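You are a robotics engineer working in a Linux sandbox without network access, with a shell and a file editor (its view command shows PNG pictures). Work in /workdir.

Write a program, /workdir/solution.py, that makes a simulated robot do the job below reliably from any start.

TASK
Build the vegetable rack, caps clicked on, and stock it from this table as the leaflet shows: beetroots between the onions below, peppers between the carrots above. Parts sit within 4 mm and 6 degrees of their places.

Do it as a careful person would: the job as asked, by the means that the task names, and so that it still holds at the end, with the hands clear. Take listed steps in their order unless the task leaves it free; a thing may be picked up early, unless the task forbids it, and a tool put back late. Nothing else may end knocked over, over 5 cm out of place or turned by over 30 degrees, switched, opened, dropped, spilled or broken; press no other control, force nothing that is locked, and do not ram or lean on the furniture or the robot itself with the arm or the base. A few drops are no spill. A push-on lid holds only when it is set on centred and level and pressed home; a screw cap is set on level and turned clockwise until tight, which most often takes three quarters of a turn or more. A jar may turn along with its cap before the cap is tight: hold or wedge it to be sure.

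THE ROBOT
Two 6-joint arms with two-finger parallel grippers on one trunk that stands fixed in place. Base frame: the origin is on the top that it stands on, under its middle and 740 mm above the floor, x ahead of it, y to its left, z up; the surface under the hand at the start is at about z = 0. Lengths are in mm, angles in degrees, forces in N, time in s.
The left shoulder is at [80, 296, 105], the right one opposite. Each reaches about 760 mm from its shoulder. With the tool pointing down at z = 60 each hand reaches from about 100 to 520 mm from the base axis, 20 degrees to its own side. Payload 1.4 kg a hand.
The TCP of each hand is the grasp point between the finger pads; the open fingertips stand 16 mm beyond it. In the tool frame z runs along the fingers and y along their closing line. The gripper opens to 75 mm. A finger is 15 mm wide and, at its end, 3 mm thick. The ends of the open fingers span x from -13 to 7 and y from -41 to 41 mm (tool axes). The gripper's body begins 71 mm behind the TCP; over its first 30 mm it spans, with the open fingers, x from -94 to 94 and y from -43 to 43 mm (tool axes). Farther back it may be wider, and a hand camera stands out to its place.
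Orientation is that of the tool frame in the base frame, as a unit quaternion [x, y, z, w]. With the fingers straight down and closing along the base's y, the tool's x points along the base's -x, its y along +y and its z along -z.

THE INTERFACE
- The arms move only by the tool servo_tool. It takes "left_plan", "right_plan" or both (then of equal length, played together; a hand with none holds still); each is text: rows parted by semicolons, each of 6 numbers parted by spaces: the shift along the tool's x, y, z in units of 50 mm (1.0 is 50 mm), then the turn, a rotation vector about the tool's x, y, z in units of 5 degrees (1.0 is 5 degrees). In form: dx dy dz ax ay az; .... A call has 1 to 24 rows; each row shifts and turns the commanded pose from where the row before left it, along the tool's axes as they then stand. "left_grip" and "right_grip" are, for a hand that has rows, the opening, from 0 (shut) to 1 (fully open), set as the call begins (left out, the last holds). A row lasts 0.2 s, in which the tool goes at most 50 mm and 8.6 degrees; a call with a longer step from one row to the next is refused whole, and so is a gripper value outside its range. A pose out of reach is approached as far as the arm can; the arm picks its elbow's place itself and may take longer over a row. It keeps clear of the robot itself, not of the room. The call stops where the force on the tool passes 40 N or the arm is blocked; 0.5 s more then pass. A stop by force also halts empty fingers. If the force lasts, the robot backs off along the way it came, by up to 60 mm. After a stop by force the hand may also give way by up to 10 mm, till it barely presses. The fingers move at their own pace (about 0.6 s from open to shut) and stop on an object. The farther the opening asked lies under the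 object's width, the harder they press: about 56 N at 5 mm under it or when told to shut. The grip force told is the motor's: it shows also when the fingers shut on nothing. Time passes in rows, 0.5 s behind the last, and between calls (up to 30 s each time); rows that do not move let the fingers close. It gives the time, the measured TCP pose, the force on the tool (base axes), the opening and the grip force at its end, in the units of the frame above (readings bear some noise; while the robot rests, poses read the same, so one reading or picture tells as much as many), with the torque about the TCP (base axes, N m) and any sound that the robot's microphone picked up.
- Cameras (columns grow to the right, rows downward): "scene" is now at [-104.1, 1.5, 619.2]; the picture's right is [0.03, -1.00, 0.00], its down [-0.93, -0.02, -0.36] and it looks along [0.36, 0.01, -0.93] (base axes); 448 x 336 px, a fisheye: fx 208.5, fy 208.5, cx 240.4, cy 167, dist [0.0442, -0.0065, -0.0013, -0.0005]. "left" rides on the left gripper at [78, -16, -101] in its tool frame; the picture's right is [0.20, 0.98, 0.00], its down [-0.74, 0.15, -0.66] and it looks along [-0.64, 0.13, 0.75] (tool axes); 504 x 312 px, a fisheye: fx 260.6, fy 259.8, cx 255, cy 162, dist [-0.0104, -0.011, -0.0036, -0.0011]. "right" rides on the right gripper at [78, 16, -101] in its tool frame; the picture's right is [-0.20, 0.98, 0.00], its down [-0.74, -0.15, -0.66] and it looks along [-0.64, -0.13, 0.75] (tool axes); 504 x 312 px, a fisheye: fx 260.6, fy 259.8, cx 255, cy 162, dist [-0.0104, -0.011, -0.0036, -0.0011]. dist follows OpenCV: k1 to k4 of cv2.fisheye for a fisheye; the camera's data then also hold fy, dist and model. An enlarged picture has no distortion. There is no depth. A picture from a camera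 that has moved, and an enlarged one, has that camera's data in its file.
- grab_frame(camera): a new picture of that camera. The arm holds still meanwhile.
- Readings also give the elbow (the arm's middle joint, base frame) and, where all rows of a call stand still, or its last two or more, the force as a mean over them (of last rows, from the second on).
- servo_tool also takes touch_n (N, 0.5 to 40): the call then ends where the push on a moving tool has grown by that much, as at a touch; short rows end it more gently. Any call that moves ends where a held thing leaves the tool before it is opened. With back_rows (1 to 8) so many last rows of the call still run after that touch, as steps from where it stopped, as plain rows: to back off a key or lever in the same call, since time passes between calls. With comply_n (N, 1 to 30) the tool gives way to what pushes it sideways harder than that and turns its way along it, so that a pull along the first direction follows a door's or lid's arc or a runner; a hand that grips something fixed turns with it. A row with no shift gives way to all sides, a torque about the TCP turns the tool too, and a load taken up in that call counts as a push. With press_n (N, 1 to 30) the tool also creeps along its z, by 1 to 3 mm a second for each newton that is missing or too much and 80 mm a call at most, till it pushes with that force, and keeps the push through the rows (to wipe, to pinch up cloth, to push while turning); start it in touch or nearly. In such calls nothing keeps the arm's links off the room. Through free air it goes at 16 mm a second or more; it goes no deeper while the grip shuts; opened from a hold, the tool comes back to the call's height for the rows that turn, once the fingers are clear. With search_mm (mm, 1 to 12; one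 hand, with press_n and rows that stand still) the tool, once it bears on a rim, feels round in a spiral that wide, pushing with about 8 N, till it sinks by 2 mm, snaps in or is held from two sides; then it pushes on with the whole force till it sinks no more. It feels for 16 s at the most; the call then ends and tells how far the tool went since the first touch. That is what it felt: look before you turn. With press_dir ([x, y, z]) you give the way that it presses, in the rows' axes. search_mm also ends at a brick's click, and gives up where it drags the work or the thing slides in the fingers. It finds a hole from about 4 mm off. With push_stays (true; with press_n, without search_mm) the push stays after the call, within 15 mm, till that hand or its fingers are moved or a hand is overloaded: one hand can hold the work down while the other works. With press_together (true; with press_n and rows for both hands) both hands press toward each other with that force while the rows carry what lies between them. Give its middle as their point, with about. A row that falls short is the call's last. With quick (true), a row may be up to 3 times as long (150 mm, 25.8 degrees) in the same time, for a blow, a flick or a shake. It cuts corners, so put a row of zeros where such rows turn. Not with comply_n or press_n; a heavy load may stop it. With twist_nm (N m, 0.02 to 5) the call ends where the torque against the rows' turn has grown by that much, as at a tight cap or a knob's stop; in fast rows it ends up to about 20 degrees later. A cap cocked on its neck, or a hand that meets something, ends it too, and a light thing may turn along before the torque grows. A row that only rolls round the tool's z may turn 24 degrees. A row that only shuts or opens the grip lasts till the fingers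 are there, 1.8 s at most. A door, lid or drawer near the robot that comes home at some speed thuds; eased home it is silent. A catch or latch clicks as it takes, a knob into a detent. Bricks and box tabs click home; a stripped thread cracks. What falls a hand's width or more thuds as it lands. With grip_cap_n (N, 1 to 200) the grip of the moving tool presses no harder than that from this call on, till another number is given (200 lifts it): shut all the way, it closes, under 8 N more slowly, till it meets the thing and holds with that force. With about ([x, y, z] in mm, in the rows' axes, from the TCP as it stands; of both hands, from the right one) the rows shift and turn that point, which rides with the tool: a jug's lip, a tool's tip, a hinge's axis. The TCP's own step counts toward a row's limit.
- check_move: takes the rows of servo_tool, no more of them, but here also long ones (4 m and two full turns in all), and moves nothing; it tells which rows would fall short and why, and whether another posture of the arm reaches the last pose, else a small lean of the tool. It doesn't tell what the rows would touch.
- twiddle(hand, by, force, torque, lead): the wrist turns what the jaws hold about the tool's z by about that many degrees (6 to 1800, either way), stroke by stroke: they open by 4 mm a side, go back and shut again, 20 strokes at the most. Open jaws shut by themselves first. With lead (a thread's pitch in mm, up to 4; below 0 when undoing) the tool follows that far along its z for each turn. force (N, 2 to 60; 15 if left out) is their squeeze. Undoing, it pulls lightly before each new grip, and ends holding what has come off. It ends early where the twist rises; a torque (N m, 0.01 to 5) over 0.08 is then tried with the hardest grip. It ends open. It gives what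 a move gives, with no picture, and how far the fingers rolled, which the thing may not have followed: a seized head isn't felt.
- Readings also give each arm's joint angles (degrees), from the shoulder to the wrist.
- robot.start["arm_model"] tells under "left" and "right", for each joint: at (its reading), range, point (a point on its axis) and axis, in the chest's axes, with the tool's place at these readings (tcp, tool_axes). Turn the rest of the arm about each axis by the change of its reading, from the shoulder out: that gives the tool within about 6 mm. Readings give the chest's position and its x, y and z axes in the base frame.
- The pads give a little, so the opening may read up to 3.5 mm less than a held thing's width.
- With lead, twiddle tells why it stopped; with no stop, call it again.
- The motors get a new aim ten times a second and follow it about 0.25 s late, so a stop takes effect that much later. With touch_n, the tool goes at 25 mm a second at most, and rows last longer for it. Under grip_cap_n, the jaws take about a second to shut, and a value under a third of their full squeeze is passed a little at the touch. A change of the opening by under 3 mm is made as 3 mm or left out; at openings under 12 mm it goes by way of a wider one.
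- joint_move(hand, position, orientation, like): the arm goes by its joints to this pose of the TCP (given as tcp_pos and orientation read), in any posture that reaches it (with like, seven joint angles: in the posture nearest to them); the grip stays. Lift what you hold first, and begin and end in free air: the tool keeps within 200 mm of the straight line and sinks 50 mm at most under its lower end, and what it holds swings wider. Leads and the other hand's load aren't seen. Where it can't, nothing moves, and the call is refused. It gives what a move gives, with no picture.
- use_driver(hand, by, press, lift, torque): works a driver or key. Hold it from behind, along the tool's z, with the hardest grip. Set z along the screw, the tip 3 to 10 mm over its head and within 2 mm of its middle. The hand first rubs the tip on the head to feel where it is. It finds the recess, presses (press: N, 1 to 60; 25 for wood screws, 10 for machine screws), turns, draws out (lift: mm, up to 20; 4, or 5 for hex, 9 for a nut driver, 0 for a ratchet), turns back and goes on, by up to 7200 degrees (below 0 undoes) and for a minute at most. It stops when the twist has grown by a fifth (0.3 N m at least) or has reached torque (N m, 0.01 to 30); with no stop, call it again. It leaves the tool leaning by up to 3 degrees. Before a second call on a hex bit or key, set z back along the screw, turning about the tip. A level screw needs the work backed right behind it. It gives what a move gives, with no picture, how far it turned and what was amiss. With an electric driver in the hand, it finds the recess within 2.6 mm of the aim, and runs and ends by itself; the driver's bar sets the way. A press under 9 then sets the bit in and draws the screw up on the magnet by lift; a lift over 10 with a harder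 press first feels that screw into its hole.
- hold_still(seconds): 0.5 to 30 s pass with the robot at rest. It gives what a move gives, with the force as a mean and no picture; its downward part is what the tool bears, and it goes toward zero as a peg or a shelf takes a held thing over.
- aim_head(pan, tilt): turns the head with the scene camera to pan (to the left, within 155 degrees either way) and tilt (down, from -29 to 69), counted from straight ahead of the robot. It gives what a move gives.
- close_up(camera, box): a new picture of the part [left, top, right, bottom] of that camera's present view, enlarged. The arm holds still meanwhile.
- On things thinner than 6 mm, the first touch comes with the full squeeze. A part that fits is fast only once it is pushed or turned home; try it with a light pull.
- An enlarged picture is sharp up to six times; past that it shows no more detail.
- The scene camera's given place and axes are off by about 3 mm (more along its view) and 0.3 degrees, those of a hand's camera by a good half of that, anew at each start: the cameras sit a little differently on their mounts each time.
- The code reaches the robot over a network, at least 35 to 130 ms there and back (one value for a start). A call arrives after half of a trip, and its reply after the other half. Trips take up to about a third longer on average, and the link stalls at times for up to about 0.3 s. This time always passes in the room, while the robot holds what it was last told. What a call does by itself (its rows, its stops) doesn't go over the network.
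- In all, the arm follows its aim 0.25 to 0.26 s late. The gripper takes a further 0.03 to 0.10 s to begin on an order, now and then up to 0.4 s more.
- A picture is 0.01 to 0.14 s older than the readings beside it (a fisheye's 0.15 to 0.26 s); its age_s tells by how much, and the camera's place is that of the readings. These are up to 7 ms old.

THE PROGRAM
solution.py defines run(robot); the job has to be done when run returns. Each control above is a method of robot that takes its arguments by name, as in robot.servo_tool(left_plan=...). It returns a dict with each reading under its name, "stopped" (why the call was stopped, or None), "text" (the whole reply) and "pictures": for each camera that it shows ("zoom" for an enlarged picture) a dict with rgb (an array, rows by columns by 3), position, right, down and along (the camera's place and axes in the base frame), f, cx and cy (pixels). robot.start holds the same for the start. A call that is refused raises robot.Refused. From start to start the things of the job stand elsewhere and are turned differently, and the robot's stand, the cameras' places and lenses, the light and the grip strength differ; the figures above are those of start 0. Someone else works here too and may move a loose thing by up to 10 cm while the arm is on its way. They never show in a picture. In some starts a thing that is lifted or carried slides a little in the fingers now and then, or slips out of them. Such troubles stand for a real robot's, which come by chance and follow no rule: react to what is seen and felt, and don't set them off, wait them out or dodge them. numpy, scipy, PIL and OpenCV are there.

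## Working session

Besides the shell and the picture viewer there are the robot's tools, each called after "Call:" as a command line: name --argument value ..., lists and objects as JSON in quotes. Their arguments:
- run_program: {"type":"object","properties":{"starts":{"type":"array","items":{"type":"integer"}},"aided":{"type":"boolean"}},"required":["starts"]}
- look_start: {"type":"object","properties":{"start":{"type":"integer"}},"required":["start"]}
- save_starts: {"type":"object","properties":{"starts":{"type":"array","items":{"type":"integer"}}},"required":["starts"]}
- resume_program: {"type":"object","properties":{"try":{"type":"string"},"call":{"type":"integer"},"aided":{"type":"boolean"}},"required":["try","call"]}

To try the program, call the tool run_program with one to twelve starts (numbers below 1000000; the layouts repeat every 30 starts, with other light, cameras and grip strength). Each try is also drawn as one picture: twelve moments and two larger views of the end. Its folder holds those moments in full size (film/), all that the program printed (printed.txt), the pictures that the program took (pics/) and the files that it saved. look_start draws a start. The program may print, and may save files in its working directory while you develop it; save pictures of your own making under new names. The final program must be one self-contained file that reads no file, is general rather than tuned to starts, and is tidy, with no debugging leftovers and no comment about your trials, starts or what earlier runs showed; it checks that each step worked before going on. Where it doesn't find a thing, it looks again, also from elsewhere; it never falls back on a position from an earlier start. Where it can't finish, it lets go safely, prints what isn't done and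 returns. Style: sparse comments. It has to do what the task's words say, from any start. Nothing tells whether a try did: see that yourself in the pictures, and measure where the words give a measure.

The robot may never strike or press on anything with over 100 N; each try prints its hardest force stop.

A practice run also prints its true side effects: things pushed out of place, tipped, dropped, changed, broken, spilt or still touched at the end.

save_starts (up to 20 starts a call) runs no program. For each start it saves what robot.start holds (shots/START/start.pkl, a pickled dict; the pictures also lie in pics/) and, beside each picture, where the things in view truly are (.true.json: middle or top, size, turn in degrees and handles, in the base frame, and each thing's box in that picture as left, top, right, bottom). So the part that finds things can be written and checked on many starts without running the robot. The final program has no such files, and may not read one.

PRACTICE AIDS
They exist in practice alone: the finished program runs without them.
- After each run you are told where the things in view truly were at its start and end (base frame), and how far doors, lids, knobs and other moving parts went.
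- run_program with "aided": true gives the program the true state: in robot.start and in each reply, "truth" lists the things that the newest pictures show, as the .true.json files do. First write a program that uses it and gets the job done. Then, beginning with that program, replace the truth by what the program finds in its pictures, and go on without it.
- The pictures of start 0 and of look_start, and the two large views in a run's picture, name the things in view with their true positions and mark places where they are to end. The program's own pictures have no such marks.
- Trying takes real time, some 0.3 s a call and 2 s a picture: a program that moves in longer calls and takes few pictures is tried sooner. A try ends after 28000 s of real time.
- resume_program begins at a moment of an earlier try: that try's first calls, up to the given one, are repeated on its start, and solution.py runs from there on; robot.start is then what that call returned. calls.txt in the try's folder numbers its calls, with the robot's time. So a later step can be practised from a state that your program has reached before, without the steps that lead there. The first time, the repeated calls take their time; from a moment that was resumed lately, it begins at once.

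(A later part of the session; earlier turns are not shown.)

```bash
cd /workdir; ls; ls runs | tail -12; wc src/*.py
```

```text
build.sh
dev
pics
runs
shots
solution.py
src
src_bak_1300
start0
tmp
022_start0
022_start2
022_start4
022_start5
023_start30
023_start32
023_start34
023_start39
023_start45
023_start48
023_start51
023_start55
   112    418   3255 src/p1_geometry.py
   400   2720  21731 src/p2_vision.py
   317   1833  15043 src/p3_arm.py
   385   2344  18422 src/p4_plan.py
   377   2251  19471 src/p5_table.py
   505   2577  23746 src/p6_job.py
  2096  12143 101668 total
```

```bash
cd /workdir; cat src/p1_geometry.py src/p2_vision.py
```

```text
"""Builds the vegetable rack and stocks it as the leaflet shows.

Lengths are in mm and angles in degrees. A pose is a 4 x 4 matrix, and a step
is a shift followed by a rotation vector, both along the world's axes.
"""
import contextlib
import copy
import itertools

import cv2
import numpy as np
from scipy.optimize import linear_sum_assignment
from scipy.sparse.csgraph import dijkstra
from scipy.spatial.transform import Rotation

norm = np.linalg.norm


class Setback(Exception):
    """A step did not work out; the table has to be looked at again."""


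# ---------------------------------------------------------------- geometry

def shift(x=0.0, y=0.0, z=0.0):
    place = np.stack(np.broadcast_arrays(x, y, z), -1)
    pose = np.tile(np.eye(4), place.shape[:-1] + (1, 1))
    pose[..., :3, 3] = place
    return pose


def turn(axis, angle):
    i, j = {"x": (1, 2), "y": (2, 0), "z": (0, 1)}[axis]
    angle = np.radians(angle)
    pose = np.tile(np.eye(4), np.shape(angle) + (1, 1))
    pose[..., i, i] = pose[..., j, j] = np.cos(angle)
    pose[..., j, i] = np.sin(angle)
    pose[..., i, j] = -np.sin(angle)
    return pose


def inv(pose):
    return np.linalg.inv(pose)


def apply(pose, points):
    return np.asarray(points) @ np.swapaxes(pose[..., :3, :3], -1, -2) + pose[..., None, :3, 3]


def unit(vectors):
    return vectors / (norm(vectors, axis=-1, keepdims=True) + 1e-12)


def stepped(pose, step):
    step = np.asarray(step, float)
    spin = Rotation.from_rotvec(step[..., 3:].reshape(-1, 3), degrees=True).as_matrix()
    result = shift(*np.moveaxis(pose[..., :3, 3] + step[..., :3], -1, 0))
    result[..., :3, :3] = spin.reshape(step.shape[:-1] + (3, 3)) @ pose[..., :3, :3]
    return result


def step_between(a, b):
    spin = b[..., :3, :3] @ np.swapaxes(a[..., :3, :3], -1, -2)
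    angles = Rotation.from_matrix(spin.reshape(-1, 3, 3)).as_rotvec(degrees=True)
    return np.concatenate([b[..., :3, 3] - a[..., :3, 3], angles.reshape(spin.shape[:-1])], -1)


def distance(a, b):
    return norm(a[..., :3, 3] - b[..., :3, 3], axis=-1)


def tilt(pose):
    return np.degrees(np.arccos(np.clip(pose[..., 2, 2], -1, 1)))


def heading(pose):
    return np.degrees(np.arctan2(pose[..., 1, 0], pose[..., 0, 0]))


def levelled(pose, height):
    return shift(pose[0, 3], pose[1, 3], height) @ turn("z", heading(pose))


def grid(*axes):
    return np.array(list(itertools.product(*axes)), float)


def span(reach, pitch):
    count = int(reach / pitch)
    return pitch * np.arange(-count, count + 1)


def spread(frame, sigmas):
    """Covariance of a step, from sigmas along and about the axes of frame."""
    gain = np.kron(np.eye(2), frame[:3, :3]) * sigmas
    return gain @ gain.T


def carried(cover, source, target):
    """The covariance of a step of source, as it shows at target."""
    gain = np.eye(6)
    gain[:3, 3:] = np.radians(np.cross(np.eye(3), target[:3, 3] - source[:3, 3]).T)
    return gain @ cover @ gain.T


def slopes(function, at, size=0.01):
    """Derivative of a pose with respect to each of its parameters, as steps."""
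    return step_between(function(at), function(at + size * np.eye(len(at)))).T / size


def ramp(value, zero, one):
    return np.clip((value - zero) / (one - zero), 0, 1)


# ------------------------------------------------------------------ shapes

class Shape:
    """A thing as a union of convex parts, true to rough mm; edges mislead inside a box of half size blurred."""

    def __init__(self, colour, parts, rough=0.1, blurred=(0, 0, 0)):
        self.colour, self.rough, self.blurred = colour, rough, blurred
        self.points = np.vstack(parts)
        self.cuts = np.cumsum([0] + [len(part) for part in parts])


def ring(radius, z, centre=(0, 0), count=32):
    angle = np.arange(count) * 2 * np.pi / count
    return np.c_[centre[0] + radius * np.cos(angle), centre[1] + radius * np.sin(angle), np.full(count, z)]


def turned(profile, centre=(0, 0)):
    return np.vstack([ring(radius, z, centre) for z, radius in profile])


def ball(radius, height, middle):
    angle = np.radians(np.arange(-82.5, 90, 15))
    return turned(zip(middle + height / 2 * np.sin(angle), radius * np.cos(angle)))


def bars(length, width, low, high, count=8):
    ends = np.linspace(-length / 2, length / 2, count + 1)
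    return [grid(pair, (-width / 2, width / 2), (low, high)) for pair in zip(ends, ends[1:])]


def basket_wall(z, out):
    """Half length, half width and corner radius of a basket's wall."""
    grown = 0.099 * z + out
    return 107.5 + grown, 72.7 + grown, 10.7 + grown


def rounded_loop(a, b, radius, z):
    pieces = []
    for k, sign in enumerate(((1, 1), (-1, 1), (-1, -1), (1, -1))):
        angle = np.radians(90 * k + np.linspace(0, 90, 6))
        arc = np.multiply(sign, (a - radius, b - radius)) + radius * np.c_[np.cos(angle), np.sin(angle)]
        following = arc[-1] * ((1, -1) if k % 2 else (-1, 1))
        pieces += [arc, np.linspace(arc[-1], following, 9 if k % 2 else 13)[1:-1]]
    loop = np.vstack(pieces)
    return np.c_[loop, np.full(len(loop), z)]


def basket_shape(colour, lug_radius, lug_foot):
    half, low, high = 0.92, 14.45, 47.8
    parts = []

    def band(loops, indices=None):
        for i in indices or range(len(loops[0])):
            parts.append(np.array([loop[j] for loop in loops for j in (i - 1, i)]))

    def wall(z, out):
        return rounded_loop(*basket_wall(z, out), z)

    parts.append(np.vstack([wall(0, 0), wall(FLOOR, 0)]))
    band([wall(0, 0), wall(0, -2 * half), wall(low, half), wall(low, -half)])
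    band([wall(z, out) for z in (high, 59.8) for out in (-half, half)])
    band([rounded_loop(114.8 + x, 79.9 + x, 18 + x, 59.8 + y) for x, y, _ in ring(2.1, 0, count=12)])
    slots = ((15, 12.55, 6.28), (10, 11.83, 5.7))
    for side in range(4):
        (count, pitch, width), other = slots[side % 2], slots[1 - side % 2]
        first = (1 - count) / 2 * pitch - width / 2
        faces = []
        for z, out in itertools.product((low, high), (-half, half)):
            a, b, radius = basket_wall(z, out)
            a, b = (b, a) if side % 2 else (a, b)
            angle = np.radians(np.linspace(180, 90, 4))
            line = [(-a, (other[0] - 1) / 2 * other[1] + other[2] / 2)]
            line += list(np.c_[radius - a + radius * np.cos(angle), b - radius + radius * np.sin(angle)])
            line += [(first + k * pitch + e, b) for k in range(count) for e in (0, width)]
            faces.append(apply(turn("z", 90 * side), np.c_[line, np.full(len(line), z)]))
        band(faces, [*range(1, 6), *range(7, len(faces[0]), 2)])
    for x, y in LUGS:
        parts.append(turned([(lug_foot, lug_radius), (RIM, lug_radius)], (x, y)))
        parts.append(grid((x, np.sign(x) * 113), (y - 1.5, y + 1.5), (lug_foot + 2, RIM - 2)))
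    return Shape(colour, parts, blurred=(112, 80, 12))


LUGS = grid((-126.5, 126.5), (-50, 50))
RIM, FLOOR, RING_FOOT = 62.0, 4.0, 43.8
POST_LENGTH, SHOULDER = 190.0, 158.5
HOLDER_PLACES, HOLDER_FLOOR = (-90, -30, 30, 90), 6.0
# A carrot's sections: place along it, the middle's offsets downward and sideways, radius.
CARROT = np.array([(-74.4, 5.7, 0.1, 2.8), (-68, 5.0, 0.1, 6.9), (-50, 3.3, -1.0, 10), (-25, 0.7, -2.5, 11.7),
                   (0, -0.5, -2.6, 13.7), (25, -1.5, -1.8, 14.5), (45, -1.9, -0.7, 14.8), (60, -1.5, 0.2, 14.1),
                   (68, -2.0, 0.7, 12.6), (73, -2.8, 0.1, 8.3)])


def basket_screens():
    """A basket's floor and walls, each as a plane's normal and offset and as the corners of what it hides."""
    screens = [((0, 0, 1), 0, rounded_loop(*basket_wall(0, 1), 0))]
    for side in range(4):
        (a, b), (c, d) = (basket_wall(z, out)[:2][::1 - 2 * (side % 2)] for z, out in ((0, 1), (RIM, 3)))
        corners = np.vstack([grid((-a, a), (b, b - 3), [0]), grid((-c, c), (d, d - 6), [RIM + 1])])
        screens.append((turn("z", 90 * side)[:3, 1], d - 3, apply(turn("z", 90 * side), corners)))
    return screens


SCREENS = basket_screens()
LUG_HULLS = {kind: np.array([turned([(foot, 13), (RIM, 13)], lug) for lug in LUGS])
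             for kind, foot in (("green", 0), ("yellow", RING_FOOT))}
SHAPES = {
    "green": basket_shape("green", 11.5, 0.0),
    "yellow": basket_shape("yellow", 12.0, RING_FOOT),
    "holder": Shape("wood", bars(240, 64, 0, 5) + bars(231, 40, 0, 35.5)),
    "post": Shape("white", [turned([(z, 7.5), (z + SHOULDER / 8, 7.5)]) for z in np.arange(8) * SHOULDER / 8]
                  + [turned([(SHOULDER, 4.8), (186, 4.8), (POST_LENGTH, 2.4)])], 0.25),
    "cap": Shape("ruddy", [turned([(0, 10.7), (14, 10.8), (18, 10)])], 0.3),
    "onion": Shape("purple", [ball(25, 45, -2)], 0.8),
    "beetroot": Shape("purple", [ball(23, 43, -1.5)], 1.0),
    "pepper": Shape("pepper", [turned([(-36, 11.6), (-34, 16), (-26, 20.7), (-14, 25), (0, 26.7), (10, 25),
                                       (17, 20.6), (19.5, 15.3)])], 0.8),
    "carrot": Shape("orange", [np.vstack([ring(radius, z, (x, y)) for z, x, y, radius in CARROT[first:last]])
                               for first, last in ((0, 3), (2, 4), (3, 5), (4, 6), (5, 10))], 0.5),
}


# ------------------------------------------------------------------ vision

# Limits (from 0 to 1, from 1 to 0) on magenta = log(rb / gg) and warmth = log(r / b) / 2.
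COLOURS = {
    "green": {"magenta": (-9, -8, -0.8, -0.3), "warmth": (-9, -8, 0.15, 0.35)},
    "yellow": {"magenta": (-9, -8, -0.8, -0.4), "warmth": (0.3, 0.55, 8, 9), "redness": (-0.05, 0.1, 8, 9)},
    "pepper": {"magenta": (-9, -8, -0.65, -0.4), "warmth": (0.1, 0.22, 8, 9), "redness": (-9, -8, 0.03, 0.15)},
    "orange": {"magenta": (-0.8, -0.55, 0.3, 0.6), "warmth": (0.5, 0.65, 8, 9)},
    "red": {"magenta": (0.45, 0.8, 8, 9), "warmth": (0.3, 0.5, 8, 9)},
    "ruddy": {"redness": (0.1, 0.25, 8, 9), "magenta": (-0.05, 0.15, 8, 9)},
    "purple": {"magenta": (-0.14, -0.02, 8, 9), "warmth": (0.12, 0.24, 0.62, 0.75)},
    "dusky": {"magenta": (-0.65, -0.4, 8, 9), "redness": (-0.12, 0.05, 8, 9), "warmth": (0.08, 0.2, 0.62, 0.75)},
    "wood": {"magenta": (-0.55, -0.4, 0.03, 0.15), "warmth": (0.14, 0.24, 0.62, 0.75)},
    "wicker": {"warmth": (0.2, 0.36, 0.7, 0.9)},
    "white": {"magenta": (-0.6, -0.35, 0.05, 0.2), "warmth": (-0.12, -0.04, 0.3, 0.4), "light": (50, 70, 998, 999)},
}
FAINT = ("white", "ruddy")  # Edges of these colours are told by contrast.
SCATTER = np.random.default_rng(0).normal(size=(2000, 6)) * np.linspace(0, 1, 2000)[:, None] ** 0.2


class Shot:
    """A picture with its camera's pose, the doubt in that pose and the robot's outline."""

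    def __init__(self, picture, pose, doubt):
        self.rgb = picture["rgb"].astype(np.float32)
        self.size = np.array(self.rgb.shape[1::-1])
        self.focal = np.array([picture["f"], picture.get("fy", picture["f"])])
        self.centre = np.array([picture["cx"], picture["cy"]]) - 0.5
        self.bend = picture["dist"] if picture.get("model") == "fisheye" else None
        self.pose, self.doubt = pose, doubt
        self.hidden = np.zeros(self.rgb.shape[:2], np.uint8)
        smooth = cv2.GaussianBlur(self.rgb, (0, 0), 0.7)
        r, g, b = np.moveaxis(np.log(smooth + 6), -1, 0)
        self.maps = {"magenta": r + b - 2 * g, "warmth": (r - b) / 2, "redness": r - g, "light": smooth.max(-1)}

    @property
    def eye(self):
        return self.pose[:3, 3]

    def colour(self, name):
        if name not in self.maps:
            self.maps[name] = np.min([np.minimum(ramp(self.maps[key], a, b), ramp(self.maps[key], d, c))
                                      for key, (a, b, c, d) in COLOURS[name].items()], 0)
        return self.maps[name]

    def pixels(self, points):
        local = (points - self.eye) @ self.pose[:3, :3]
        flat, depth = local[..., :2], local[..., 2:]
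        if self.bend is None:
            return self.centre + self.focal * flat / np.maximum(depth, 1)
        radius = norm(flat, axis=-1, keepdims=True) + 1e-9
        angle = np.minimum(np.arctan2(radius, depth), 1.5)
        angle = angle * np.polyval([*self.bend[::-1], 1], angle ** 2)
        return self.centre + self.focal * flat * angle / radius

    def sample(self, image, pixels, how=cv2.INTER_LINEAR):
        flat = np.asarray(pixels, np.float32).reshape(-1, 2)
        padded = np.resize(flat, (len(flat) // 1024 + 1, 1024, 2))
        values = cv2.remap(image, padded, None, how, borderMode=cv2.BORDER_REPLICATE)
        return values.reshape((-1,) + image.shape[2:])[:len(flat)].reshape(pixels.shape[:-1] + image.shape[2:])

    def shows(self, pixels, border=3):
        inside = ((pixels >= border) & (pixels < self.size - 1 - border)).all(-1)
        return inside & (self.sample(self.hidden, pixels, cv2.INTER_NEAREST) == 0)

    def without(self, parts):
        """The same picture, with what the convex parts cover counted as unseen."""
        shot = copy.copy(self)
        shot.hidden = self.hidden.copy()
        for part in parts:
            front = part[(part - self.eye) @ self.pose[:3, 2] > 12]
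            if len(front) > 2:
                corners = np.clip(self.pixels(front), -20000, 20000).astype(np.int32)
                cv2.fillConvexPoly(shot.hidden, cv2.convexHull(corners), 1)
        return shot

    def tinted(self, region):
        """The same picture, allowing for the green light on purple things within a convex region."""
        shot = copy.copy(self)
        inside = self.without([region]).hidden > self.hidden
        shot.maps = {**self.maps, "purple": np.where(inside, self.colour("dusky"), self.colour("purple"))}
        return shot

    def seen_share(self, shape, pose):
        return self.shows(self.pixels(apply(pose, shape.points))).mean()

    def box(self, points, margin):
        """A square part of the picture round points, for an enlarged picture."""
        pixels = np.clip(self.pixels(points), 0, self.size)
        low, high = pixels.min(0), pixels.max(0)
        size = np.minimum(max((high - low).max() + 2 * margin, self.size[0] / 6), self.size)
        corner = np.clip((low + high - size) / 2, 0, self.size - size)
        return [int(value) for value in (*corner, *(corner + size))]

    def plan(self, name, height, area, pitch):
        """The map of that name as seen from above, at a height; also the points looked at."""
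        xs, ys = (np.arange(low, high, pitch) for low, high in area)
        points = np.stack(np.broadcast_arrays(xs[:, None], ys, height), -1)
        pixels = self.pixels(points)
        return self.sample(self.colour(name), pixels) * self.shows(pixels, 0), points

    def outline(self, shape, pose, gap=1.4, pitch=4.0):
        """Points of the shape's silhouette that have gap pixels free outside, with pixels and normals."""
        pixels = np.clip(self.pixels(apply(pose, shape.points)), -2500, 2500).astype(np.float32)
        fine = np.round((pixels * 3 + 1) * 16).astype(np.int32)
        mask = np.zeros(self.size[::-1] * 3, np.uint8)
        edges = []
        for first, last in zip(shape.cuts, shape.cuts[1:]):
            hull = first + cv2.convexHull(pixels[first:last], returnPoints=False)[:, 0]
            cv2.fillConvexPoly(mask, fine[hull], 1, 8, 4)
            edges.append(np.c_[hull, np.append(hull[1:], hull[0])])
        a, b = np.vstack(edges).T
        along = pixels[b] - pixels[a]
        length = norm(along, axis=1)
        run = np.cumsum(length)
        marks = np.arange(pitch / 2, run[-1], pitch)
        k = np.searchsorted(run, marks)
        share = ((run[k] - marks) / length[k])[:, None]
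        points = shape.points[a[k]] * share + shape.points[b[k]] * (1 - share)
        normals = unit(along[k, ::-1] * (1, -1))
        spots = self.pixels(apply(pose, points))
        probes = spots[:, None] + np.r_[-1.4, np.linspace(0.6, gap, 6)][:, None] * normals[:, None]
        covered = self.sample(mask, probes * 3 + 1, cv2.INTER_NEAREST) > 0
        good = covered[:, 0] & ~covered[:, 1:].any(1) & self.shows(spots) & self.shows(probes[:, 0])
        good &= (np.abs(points) >= shape.blurred).any(1)
        return points[good], spots[good], normals[good]

    def edges(self, colour, spots, normals, reach):
        """Where the edge lies along each normal, to a fraction of a pixel, and whether it is clear."""
        offsets = np.arange(-reach - 2, reach + 2.1, 0.5)
        lines = spots[:, None] + offsets[:, None] * normals[:, None]
        inner = np.r_[np.ones(4), np.zeros(5)][None].astype(np.float32) / 4
        drop = inner - inner[:, ::-1]
        share = self.sample(self.colour(colour), lines)
        if colour in FAINT:
            contrast = norm(cv2.filter2D(self.sample(self.rgb, lines), -1, drop), axis=-1)
            strength = cv2.filter2D(share, -1, inner) * contrast / (contrast + 9)
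        else:
            strength = cv2.filter2D(share, -1, drop)
        strength, offsets = strength[:, 4:-4], offsets[4:-4]
        best = np.argmax(strength * (1 - 0.3 * np.abs(offsets) / reach), 1)
        found = spots + offsets[best, None] * normals
        near = np.arange(-2, 2.1, 0.25)
        rgb = self.sample(self.rgb, found[:, None] + near[:, None] * normals[:, None], cv2.INTER_CUBIC)
        if colour not in FAINT:
            rgb = rgb - 0.7 * rgb.mean(-1, keepdims=True)
        across = rgb[:, -3:].mean(1) - rgb[:, :3].mean(1)
        slope = np.maximum(np.einsum("ijk,ik->ij", np.diff(rgb, axis=1), across), 0) ** 2
        found = found + (slope @ (near[1:] - 0.125) / (slope.sum(1) + 1e-9))[:, None] * normals
        return found, strength[np.arange(len(best)), best] > 0.45

    def scores(self, shape, pose, candidates, depths=(1.5, 4.0)):
        """How well the silhouette fits the picture at each of the candidate poses near pose."""
        points, spots, normals = self.outline(shape, pose, gap=8, pitch=3)
        if len(points) < 12:
            return np.zeros(len(candidates))
        keep = np.linspace(0, len(points) - 1, min(len(points), 90)).astype(int)
        points, normals = points[keep], normals[keep]
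        zoom = self.focal[0] / distance(self.pose, pose)
        spots = self.pixels(apply(candidates, points))
        image, total, count = self.colour(shape.colour), 0, 0
        for depth in depths:
            inner, outer = (spots + sign * max(depth * zoom, 1) * normals for sign in (-1, 1))
            if shape.colour in FAINT:
                contrast = norm(self.sample(self.rgb, inner) - self.sample(self.rgb, outer), axis=-1)
                value = self.sample(image, inner) * contrast / (contrast + 9)
            else:
                value = self.sample(image, inner) - 0.7 * self.sample(image, outer)
            seen = self.shows(inner) & self.shows(outer)
            for basket in {"green", "yellow"} - {shape.colour}:
                seen &= self.sample(self.colour(basket), inner) < 0.9
            total, count = total + (value * seen).sum(1), count + seen.sum(1)
        return total / np.maximum(count, 0.7 * len(depths) * len(points))

    def search(self, shape, pose, candidates, depths=(1.5, 4.0)):
        scores = self.scores(shape, pose, candidates, depths)
        return candidates[scores.argmax()], scores.max()

    def fit(self, shape, pose, cover, start=None, reaches=(6, 4, 3, 2, 2)):
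        """Updates a pose and its covariance by the silhouette's edges; also tells the share that matched."""
        prior = inv(cover)
        nudges = np.vstack([np.zeros(6), 0.01 * np.eye(6)])
        now, swell = pose if start is None else start, np.zeros(3)
        slack = max(0.6, shape.rough * self.focal[0] / distance(self.pose, pose))
        for reach in np.maximum(reaches, round(3 * slack)):
            points, spots, normals = self.outline(shape, now, gap=1.4 if reach <= 3 else 2.5 * reach)
            if len(points) < 12:
                return pose, cover, 0.0
            found, clear = self.edges(shape.colour, spots, normals, reach)
            # All edges may seem a little too far out, more so at one end: three more unknowns.
            sides = (spots - spots.mean(0)) / np.ptp(spots, axis=0).max()
            ways = slack * np.c_[np.full(len(spots), 0.45 + 1.5 * shape.rough), 1.2 * sides].T
            for _ in range(3):
                misses = ((self.pixels(apply(stepped(now, nudges), points)) - found) * normals).sum(-1)
                rates, misses = np.vstack([(misses[1:] - misses[0]) / 0.01, ways]), misses[0] + swell @ ways
                weights = clear / (1 + (misses / max(slack, reach / 4)) ** 2)
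                weights *= min(1, 60 / (weights.sum() + 1e-9)) / slack ** 2
                info = (rates * weights) @ rates.T + np.diag([0] * 6 + [1] * 3)
                pull = rates @ (weights * misses) + np.r_[prior @ step_between(pose, now), swell]
                change = -np.linalg.solve(info + np.pad(prior, (0, 3)), pull)
                now, swell = stepped(now, change[:6]), swell + change[6:]
        matched = (clear & (np.abs(misses) < 2 * slack)).sum() / max(len(points), 30)
        info = info[:6, :6] - info[:6, 6:] @ np.linalg.solve(info[6:, 6:], info[6:, :6])
        doubt = carried(self.doubt, self.pose, now) + np.diag([shape.rough ** 2 / 4] * 3 + [0] * 3)
        blur = inv(np.eye(6) + info @ doubt)
        cover = inv(prior + blur @ info)
        return stepped(pose, cover @ blur @ (info + prior) @ step_between(pose, now)), cover, matched

    def locate(self, shape, pose, cover):
        """Searches as far as cover allows, then fits."""
        root = np.linalg.cholesky(cover + carried(self.doubt, self.pose, pose))
        start, size = pose, np.ptp(shape.points, axis=0).min()
        for scale, depth in ((1.4, min(size / 4, 8)), (0.35, 4)):
            start, _ = self.search(shape, start, stepped(start, scale * SCATTER @ root.T), (depth / 2.5, depth))
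        return self.fit(shape, pose, cover, start)


def patches(share, points, closing=1):
    """The connected patches of a plan view, each as its points."""
    kernel = cv2.getStructuringElement(cv2.MORPH_ELLIPSE, (2 * closing + 1,) * 2)
    mask = cv2.morphologyEx((share > 0.5).astype(np.uint8), cv2.MORPH_CLOSE, kernel)
    mask = cv2.morphologyEx(mask, cv2.MORPH_OPEN, np.ones((3, 3), np.uint8))
    count, labels, stats, _ = cv2.connectedComponentsWithStats(mask)
    return [points[labels == k] for k in range(1, count) if stats[k, cv2.CC_STAT_AREA] > 20]


def frame_of(patch):
    """Pose, length and width of the smallest rectangle round a patch."""
    (x, y), (length, width), angle = cv2.minAreaRect(patch[:, :2].astype(np.float32))
    if width > length:
        length, width, angle = width, length, angle + 90
    return shift(x, y, patch[0, 2]) @ turn("z", angle), length, width


# How each loose thing may rest: its pose over the surface, and the height at which it looks widest.
RESTS = {
    "onion": [(shift(z=25), 25)],
    "beetroot": [(shift(z=23), 23)],
    "pepper": [(shift(z=38), 35)],
    "carrot": [(shift(z=14) @ turn("y", 90), 14)],
    "cap": [(shift(), 9)],
}
RED_OF_CAP = Shape("red", [turned([(0, 10.3), (17.5, 10.4)])])


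def detect(shot, kind, floor, area):
    """Poses and scores of the things of a kind that rest at the height floor."""
    shape, found = RED_OF_CAP if kind == "cap" else SHAPES[kind], []
    size = np.ptp(shape.points, axis=0)
    for rest, middle in RESTS[kind]:
        for patch in patches(*shot.plan(shape.colour, floor + middle, area, 2), 2):
            if not 0.2 < 4 * len(patch) / (size[0] * size[2]) < 16:
                continue
            centre = shift(*patch.mean(0)[:2], floor)
            if tilt(rest) < 45:
                places = np.unique((patch[:, None, :2] + grid((-4, 4), (-4, 4))).reshape(-1, 2), axis=0)
                places = places[::len(places) // 2500 + 1]
                trials = [(centre @ rest, shift(places[:, 0], places[:, 1], floor) @ rest)]
            else:
                x, y, angle = grid(span(15, 2.5), span(10, 2), span(9, 3)).T
                axis = np.linalg.eigh(np.cov(patch[:, :2].T))[1][:, 1]
                along = np.degrees(np.arctan2(axis[1], axis[0]))
                frames = [centre @ turn("z", along + flip) @ shift(end) for flip, end in grid((0, 180), span(60, 30))]
                trials = [(frame @ rest, frame @ shift(x, y) @ turn("z", angle) @ rest) for frame in frames]
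            poses = np.vstack([candidates for _, candidates in trials])
            scores = np.concatenate([shot.scores(shape, pose, candidates, (1.5, 4, size[0] / 4))
                                     * (0.7 + 0.3 * shot.seen_share(shape, pose)) for pose, candidates in trials])
            while scores.max() > 0.45:
                best = scores.argmax()
                found.append((poses[best], scores[best]))
                scores[(np.abs(apply(inv(poses[best]), poses[:, :3, 3])) < 0.8 * size).all(1)] = 0
    return found


def purple_kind(shot, pose):
    spots = shot.pixels(pose[:3, 3] + grid(*[span(12, 6)] * 3))
    return "onion" if np.median(shot.sample(shot.maps["magenta"], spots)) > 0.25 else "beetroot"
```

```bash
cd /workdir; cat src/p3_arm.py
```

```text
# -------------------------------------------------------------------- arms

LOW = np.array([-148, -88, 2, -88, 25, -118.0])
HIGH = np.array([173, 118, 175, 88, 155, 118.0])
PARK = np.array([22, -38, 93, -2, 90, 0.0])
FRICTION = np.array([0.25, 0.55, 0.5, 0.28, 0.42, 0.4])
STIFFNESS = np.array([80, 80, 80, 10, 10, 10.0])
PLAY = np.array([0.17, 0.1, 0.1, 0.1, 0.1, 0.1])
WIDEST = 75.0

# An arm's errors: joint offsets, a step of its foot, a step of its camera, sag per N m in three joints.
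USUAL_ERRORS = np.r_[np.zeros(10), -0.6, np.zeros(7), 0.06, 0.07, 0.4]
ERROR_SIGMAS = np.r_[[0.9] * 3, [3.2] * 3, [3.5] * 3, [0.4] * 3, [1.8] * 3, [0.2] * 3, 0.04, 0.03, 0.22]


def balls(radius, *axes):
    centres = grid(*axes)
    return np.c_[centres, np.full(len(centres), radius)]


def bead_line(a, b, radius, count):
    return np.c_[np.linspace(a, b, count), np.full(count, radius)]


# The robot as groups of balls (x, y, z, radius). A finger's y counts from its pad.
FINGER = np.vstack([balls(thick / 2, xs, [thick / 2], [z]) for z, thick, xs in (
    (14.5, 3, (-5, 0, 5.5)), (8, 5.5, (-10, -3, 4)), (-1, 8.5, (-17, -7, 3)), (-12, 12, (-25, -12, 1)),
    (-24, 16, (-34, -18, -1)), (-37, 21, (-45, -24, -3.5)), (-52, 28, (-85, -59, -33, -7)))])
SPOKES = unit(grid(*[(-1, 0, 1)] * 3))
LINKS = (
    (0, bead_line((0, 0, 100), (0, 0, 264), 48, 4)),
    (1, bead_line((0, 0, 0), (50, 0, 50), 46, 2)),
    (1, bead_line((50, 0, 60), (245, 0, 60), 44, 5)),
    (2, np.array([(-40, 0, 15, 42), (0, 0, 0, 36), (0, 0, 45, 36), (0, 0, 78, 35)])),
    (3, balls(33, [-44], [0], (-108, -138))),
    (3, balls(14, (-81, -56, -31, -7), (-35, -12, 12, 35), [-74])),
)


def chain(side, angles):
    """Frames of the upper arm, forearm, wrist and tool, counted from the arm's foot."""
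    a = np.moveaxis(angles, -1, 0)
    upper = turn("z", -side * a[0]) @ shift(20, 0, 105) @ turn("y", a[1])
    fore = upper @ shift(z=264) @ turn("y", a[2] - 90)
    wrist = fore @ shift(245, 0, 60) @ turn("y", a[3]) @ shift(x=74)
    hand = wrist @ turn("z", side * (a[4] - 90)) @ turn("x", -side * a[5])
    return upper, fore, wrist, hand @ shift(166.3, 0, -44) @ turn("y", 90)


def solve(side, pose):
    """Joint angles for a tool pose counted from the arm's foot; nan out of reach."""
    hand = pose @ turn("y", -90) @ shift(-166.3, 0, 44)
    x, y, z = np.moveaxis(hand[..., :3, 3], -1, 0)
    bearing = np.degrees(np.arctan2(y, x))
    local = turn("z", -bearing) @ hand
    pitch = np.arctan2(-local[..., 2, 0], local[..., 0, 0])
    yaw = np.degrees(np.arcsin(np.clip(local[..., 1, 0], -1, 1)))
    roll = np.degrees(np.arctan2(-local[..., 1, 2], local[..., 1, 1]))
    out, up = np.hypot(x, y) - 20 - 74 * np.cos(pitch), z - 105 + 74 * np.sin(pitch)
    reach = np.hypot(out, up)
    cosine = (264 ** 2 + reach ** 2 - 245 ** 2 - 60 ** 2) / (2 * 264 * reach)
    lean = np.arctan2(out, up) - np.arccos(np.where(np.abs(cosine) < 1, cosine, np.nan))
    fore = np.arctan2(60, 245) - np.arctan2(up - 264 * np.cos(lean), out - 264 * np.sin(lean))
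    lean, fore, pitch = np.degrees([lean, fore, pitch])
    return np.stack([-side * bearing, lean, fore - lean + 90, pitch - fore, 90 + side * yaw, -side * roll], -1)


def facing(bearing, pitch, lean=0.0):
    """A tool orientation: pitch 90 points down, lean tips the fingers' closing line."""
    return turn("z", bearing) @ turn("x", lean) @ turn("y", np.add(pitch, 90))


def sag(raw, errors):
    wrist = 1.45 * np.cos(np.radians(raw[..., 1:4].sum(-1) - 90))
    elbow = wrist + 5.5 * np.cos(np.radians(raw[..., 1:3].sum(-1) - 104))
    shoulder = elbow + 8.9 * np.sin(np.radians(raw[..., 1]))
    bent = np.stack([shoulder, elbow, wrist], -1) * errors[..., 18:]
    return errors[..., :6] + bent @ np.eye(6)[1:4]


def camera_pose(picture):
    pose = shift(*picture["position"])
    pose[:3, :3] = Rotation.from_matrix(np.c_[picture["right"], picture["down"], picture["along"]]).as_matrix()
    return pose


def eased(count):
    share = np.arange(1, count + 1) / count
    return share - 0.8 * np.sin(2 * np.pi * share) / (2 * np.pi)


class Arm:
    """One arm. Raw angles are the motors' readings; all other angles and poses are true ones."""

    def __init__(self, robot, name):
        self.robot, self.name = robot, name
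        self.side = 1 if name == "left" else -1
        self.nominal_foot = shift(60, 300 * self.side)
        self.views, self.outings, self.sore = [], 0, []
        self.held = self.grip = self.refuge = None
        self.clicks, self.lags = 0, np.array([-FRICTION, FRICTION])
        self.aim = self.read(robot.start)
        self.adrift = True
        # The fingertips are read nearly right as they start, so the errors must offset each other there.
        gain = np.eye(len(ERROR_SIGMAS))
        gain[6:9] -= slopes(lambda errors: self.tool_at(self.raw, errors), USUAL_ERRORS)[:3]
        gain[6:9, 6:9] = np.eye(3)
        self.errors, self.error_cover = gain @ USUAL_ERRORS, gain * ERROR_SIGMAS ** 2 @ gain.T
        self.usual, self.prior = self.errors, inv(self.error_cover)
        picture = robot.start["pictures"][name]
        self.mount, self.lens = inv(self.aim) @ camera_pose(picture), Shot(picture, None, None)
        stalk = bead_line((-15, 0, -115), self.mount[:3, 3] + (7, 0, -10), 13, 6)
        self.groups = [*LINKS, (3, stalk[:-1]), (3, np.array([[*stalk[-1, :3], 24]]))]

    def read(self, reply):
        pose = shift(*reply[self.name + "_tcp_pos"])
        pose[:3, :3] = Rotation.from_quat(reply[self.name + "_orientation"]).as_matrix()
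        told = np.delete(reply[self.name + "_joint angles"], 2)
        solved = solve(self.side, inv(self.nominal_foot) @ pose)
        self.raw = np.where(np.abs(solved - told) < 1, (solved + told) / 2, told)
        self.opening = reply[self.name + "_opening"]
        self.force = np.array(reply[self.name + "_ft_force"])
        self.reply = reply
        self.clicks += "snap" in reply["text"] or "click" in reply["text"]
        return pose

    # The model

    @property
    def foot(self):
        return stepped(self.nominal_foot, self.errors[6:12])

    @property
    def angles(self):
        return self.raw + sag(self.raw, self.errors)

    @property
    def pose(self):
        return self.pose_at(self.angles)

    def pose_at(self, angles):
        return self.foot @ chain(self.side, angles)[3]

    def angles_for(self, pose):
        return solve(self.side, inv(self.foot) @ pose)

    def raw_for(self, angles):
        return angles - sag(angles - sag(angles, self.errors), self.errors)

    def leeway(self, angles):
        raw = self.raw_for(angles)
        return np.nan_to_num(np.minimum(raw - LOW, HIGH - raw).min(-1), nan=-90)

    def pressing(self, angles, force):
        """The aims with which the TCP bears down with a force."""
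        heights = self.pose_at(angles[:, None] + np.eye(7, 6))[..., 2, 3]
        return angles + np.degrees(np.degrees(heights[:, 6:] - heights[:, :6]) * force / 1000 / STIFFNESS)

    def tool_at(self, raw, errors):
        return stepped(self.nominal_foot, errors[..., 6:12]) @ chain(self.side, raw + sag(raw, errors))[3]

    def camera_at(self, raw, errors):
        return self.tool_at(raw, errors) @ stepped(self.mount, errors[..., 12:18])

    def camera_slopes(self, raw):
        """How the errors show in the camera's pose, and what the joints' play adds to it."""
        rates = slopes(lambda errors: self.camera_at(raw, errors), self.errors)
        play = rates[:, :6] * PLAY
        return rates, play @ play.T + np.diag([0.3, 0.3, 0.3, 0.05, 0.05, 0.05]) ** 2

    def learn(self, raw, camera, cover):
        """Refits the errors with one more camera pose that is known from a picture."""
        self.views.append((raw, camera, cover))
        for _ in range(3):
            info, pull = self.prior, self.prior @ (self.usual - self.errors)
            for raw, camera, cover in self.views[-40:] + self.views[:-40][:8]:
                rates, noise = self.camera_slopes(raw)
                miss = step_between(self.camera_at(raw, self.errors), camera)
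                weight = inv(noise + cover)
                if len(self.views) > 5:
                    weight /= 1 + miss @ weight @ miss / 40
                info, pull = info + rates.T @ weight @ rates, pull + rates.T @ weight @ miss
            self.error_cover = inv(info)
            self.errors = self.errors + self.error_cover @ pull

    def body(self, angles, opening):
        """The arm's groups of balls in the world."""
        frames = [self.foot @ frame for frame in chain(self.side, angles)]
        finger = FINGER + (0, opening / 2, 0, 0)
        groups = self.groups + [(3, finger), (3, finger * (1, -1, 1, 1))]
        return [(apply(frames[k], group[:, :3]), group[:, 3]) for k, group in groups]

    def hulls(self, margin):
        return [(centres[:, None] + (radii[:, None, None] + margin) * SPOKES).reshape(-1, 3)
                for centres, radii in self.body(self.angles, self.opening)]

    # Moving

    def play(self, raws, opening=None, **options):
        """Runs through raw angles, one to a row."""
        poses = self.nominal_foot @ chain(self.side, np.clip(raws, LOW, HIGH))[3]
        if opening is not None:
            options[self.name + "_grip"] = float(np.clip(opening / WIDEST, 0, 1))
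        for first in range(0, len(poses), 24):
            part = poses[first:first + 24]
            steps = step_between(np.eye(4), inv(np.concatenate([[self.aim], part[:-1]])) @ part)
            rows = ";".join(" ".join(f"{value:.5f}" for value in row) for row in steps / np.repeat([50, 5], 3))
            now = self.read(self.robot.servo_tool(**{self.name + "_plan": rows}, **options))
            self.aim = part[-1]
            if self.reply["stopped"]:
                self.aim, self.adrift = now, True
                raise Setback(self.reply["stopped"])
            if "out of reach" in self.reply["text"]:
                self.adrift = True
                raise Setback("the arm fell short")

    def aimed(self):
        return solve(self.side, inv(self.nominal_foot) @ self.aim)

    def anchor(self):
        """Makes the robot's aim known again; the arm has to be in free air."""
        try:
            self.read(self.robot.joint_move(hand=self.name, position=self.aim[:3, 3].tolist(),
                                            orientation=Rotation.from_matrix(self.aim[:3, :3]).as_quat().tolist()))
            self.adrift = False
        except self.robot.Refused:
            pass

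    def follow(self, path, pace, **options):
        """Goes along path(share), a curve of raw angles, in rows of at most pace mm."""
        count = 2
        while True:
            raws = path(np.r_[0, eased(count)][:, None])
            if np.isnan(raws).any():
                raise Setback("out of reach")
            poses = chain(self.side, raws)[3]
            steps = step_between(poses[:-1], poses[1:])
            if max(norm(steps[:, :3], axis=1).max() / pace, norm(steps[:, 3:], axis=1).max() / 7.5) <= 1:
                break
            if count == 23:
                self.follow(lambda share: path(share / 2), pace, **options)
                return self.follow(lambda share: path(0.5 + share / 2), pace, **options)
            count += 1
        self.play(np.vstack([raws[1:], raws[-1]]), **options)

    def swing(self, angles, pace=45, **options):
        self.lags = (self.lags + (-FRICTION, FRICTION)) / 2
        start, end = self.aimed(), self.raw_for(angles) + self.lead()
        self.follow(lambda share: start + share * (end - start), pace, **options)

    def lead(self, force=(0, 0, 0), at=None):
        """How far the joints' aims must lead so that the hand bears its load and pushes with force at a point."""
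        loads = [(self.pose[:3, 3] if at is None else at, force)]
        if self.held:
            loads.append(((self.pose @ self.grip)[:3, 3], (0, 0, WEIGHTS[self.held.kind])))
        rates = slopes(self.pose_at, self.angles)
        torque = sum(np.degrees(rates[:3].T @ push) + rates[3:].T @ np.cross(point - self.pose[:3, 3], push)
                     for point, push in loads)
        return np.degrees(torque / 1000 / STIFFNESS)

    def lag(self, sense):
        """How far the joints trail their aims as they turn backward (-1) or forward (1)."""
        return self.lags[0] + (self.lags[1] - self.lags[0]) * (sense + 1) / 2

    def slide(self, pose, pace=14):
        """Moves the tool in a straight line."""
        start = self.pose
        step = step_between(start, pose)
        before = self.aimed() - self.raw
        ends = self.angles_for(stepped(start, np.array([[0.7], [1]]) * step))
        after = self.lead() + self.lag(np.tanh((ends[1] - ends[0]) / 0.08))

        def path(share):
            return self.raw_for(self.angles_for(stepped(start, share * step))) + before + share * (after - before)

        self.follow(path, pace)

    def settle(self, pose, point=(0, 0, 0), within=1.0, tries=5):
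        """Creeps up on a pose in free air, learning the lags, until a point of the tool is close enough."""
        goal = self.raw_for(self.angles_for(pose))
        for attempt in range(tries):
            miss = apply(pose, [point])[0] - apply(self.pose, [point])[0]
            if norm(miss * (1, 1, 0.4)) < within:
                break
            if attempt and norm(miss) > 12:
                self.adrift = True
                raise Setback("the hand is held up")
            sense = np.sign(goal - self.raw) * (np.abs(goal - self.raw) > 0.09)
            self.swing_raw(goal + self.lead() + self.lag(sense), 5)
            gains = np.where(sense == [[-1], [1]], 0.8, 0.25) * np.abs(sense)
            self.lags = np.clip(self.lags + gains * np.clip(goal - self.raw, -0.5, 0.5), -1.6, 1.6)

    def swing_raw(self, end, pace=3):
        start = self.aimed()
        self.follow(lambda share: start + share * (end - start), pace)

    def lean(self, pose, force, point):
        """Aims at a pose and bears down on a point with a force, without pushing it sideways."""
        self.swing_raw(self.raw_for(self.angles_for(pose)) + self.lead((0, 0, -force), point), 8)

    def fingers(self, opening, **options):
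        self.play([self.aimed()], opening, **options)
        self.play([self.aimed()])

    def look(self, points=None, margin=25):
        """A picture from the hand's camera, enlarged round points if there are any."""
        self.lens.pose = self.camera_at(self.raw, self.errors)
        if points is None:
            picture = self.robot.grab_frame(camera=self.name)["pictures"][self.name]
        else:
            picture = self.robot.close_up(camera=self.name, box=self.lens.box(points, margin))["pictures"]["zoom"]
        self.raw = solve(self.side, inv(self.nominal_foot) @ camera_pose(picture) @ inv(self.mount))
        rates, noise = self.camera_slopes(self.raw)
        shot = Shot(picture, self.camera_at(self.raw, self.errors), noise + rates @ self.error_cover @ rates.T)
        return shot.without(self.hulls(1.5)[-2:])
```

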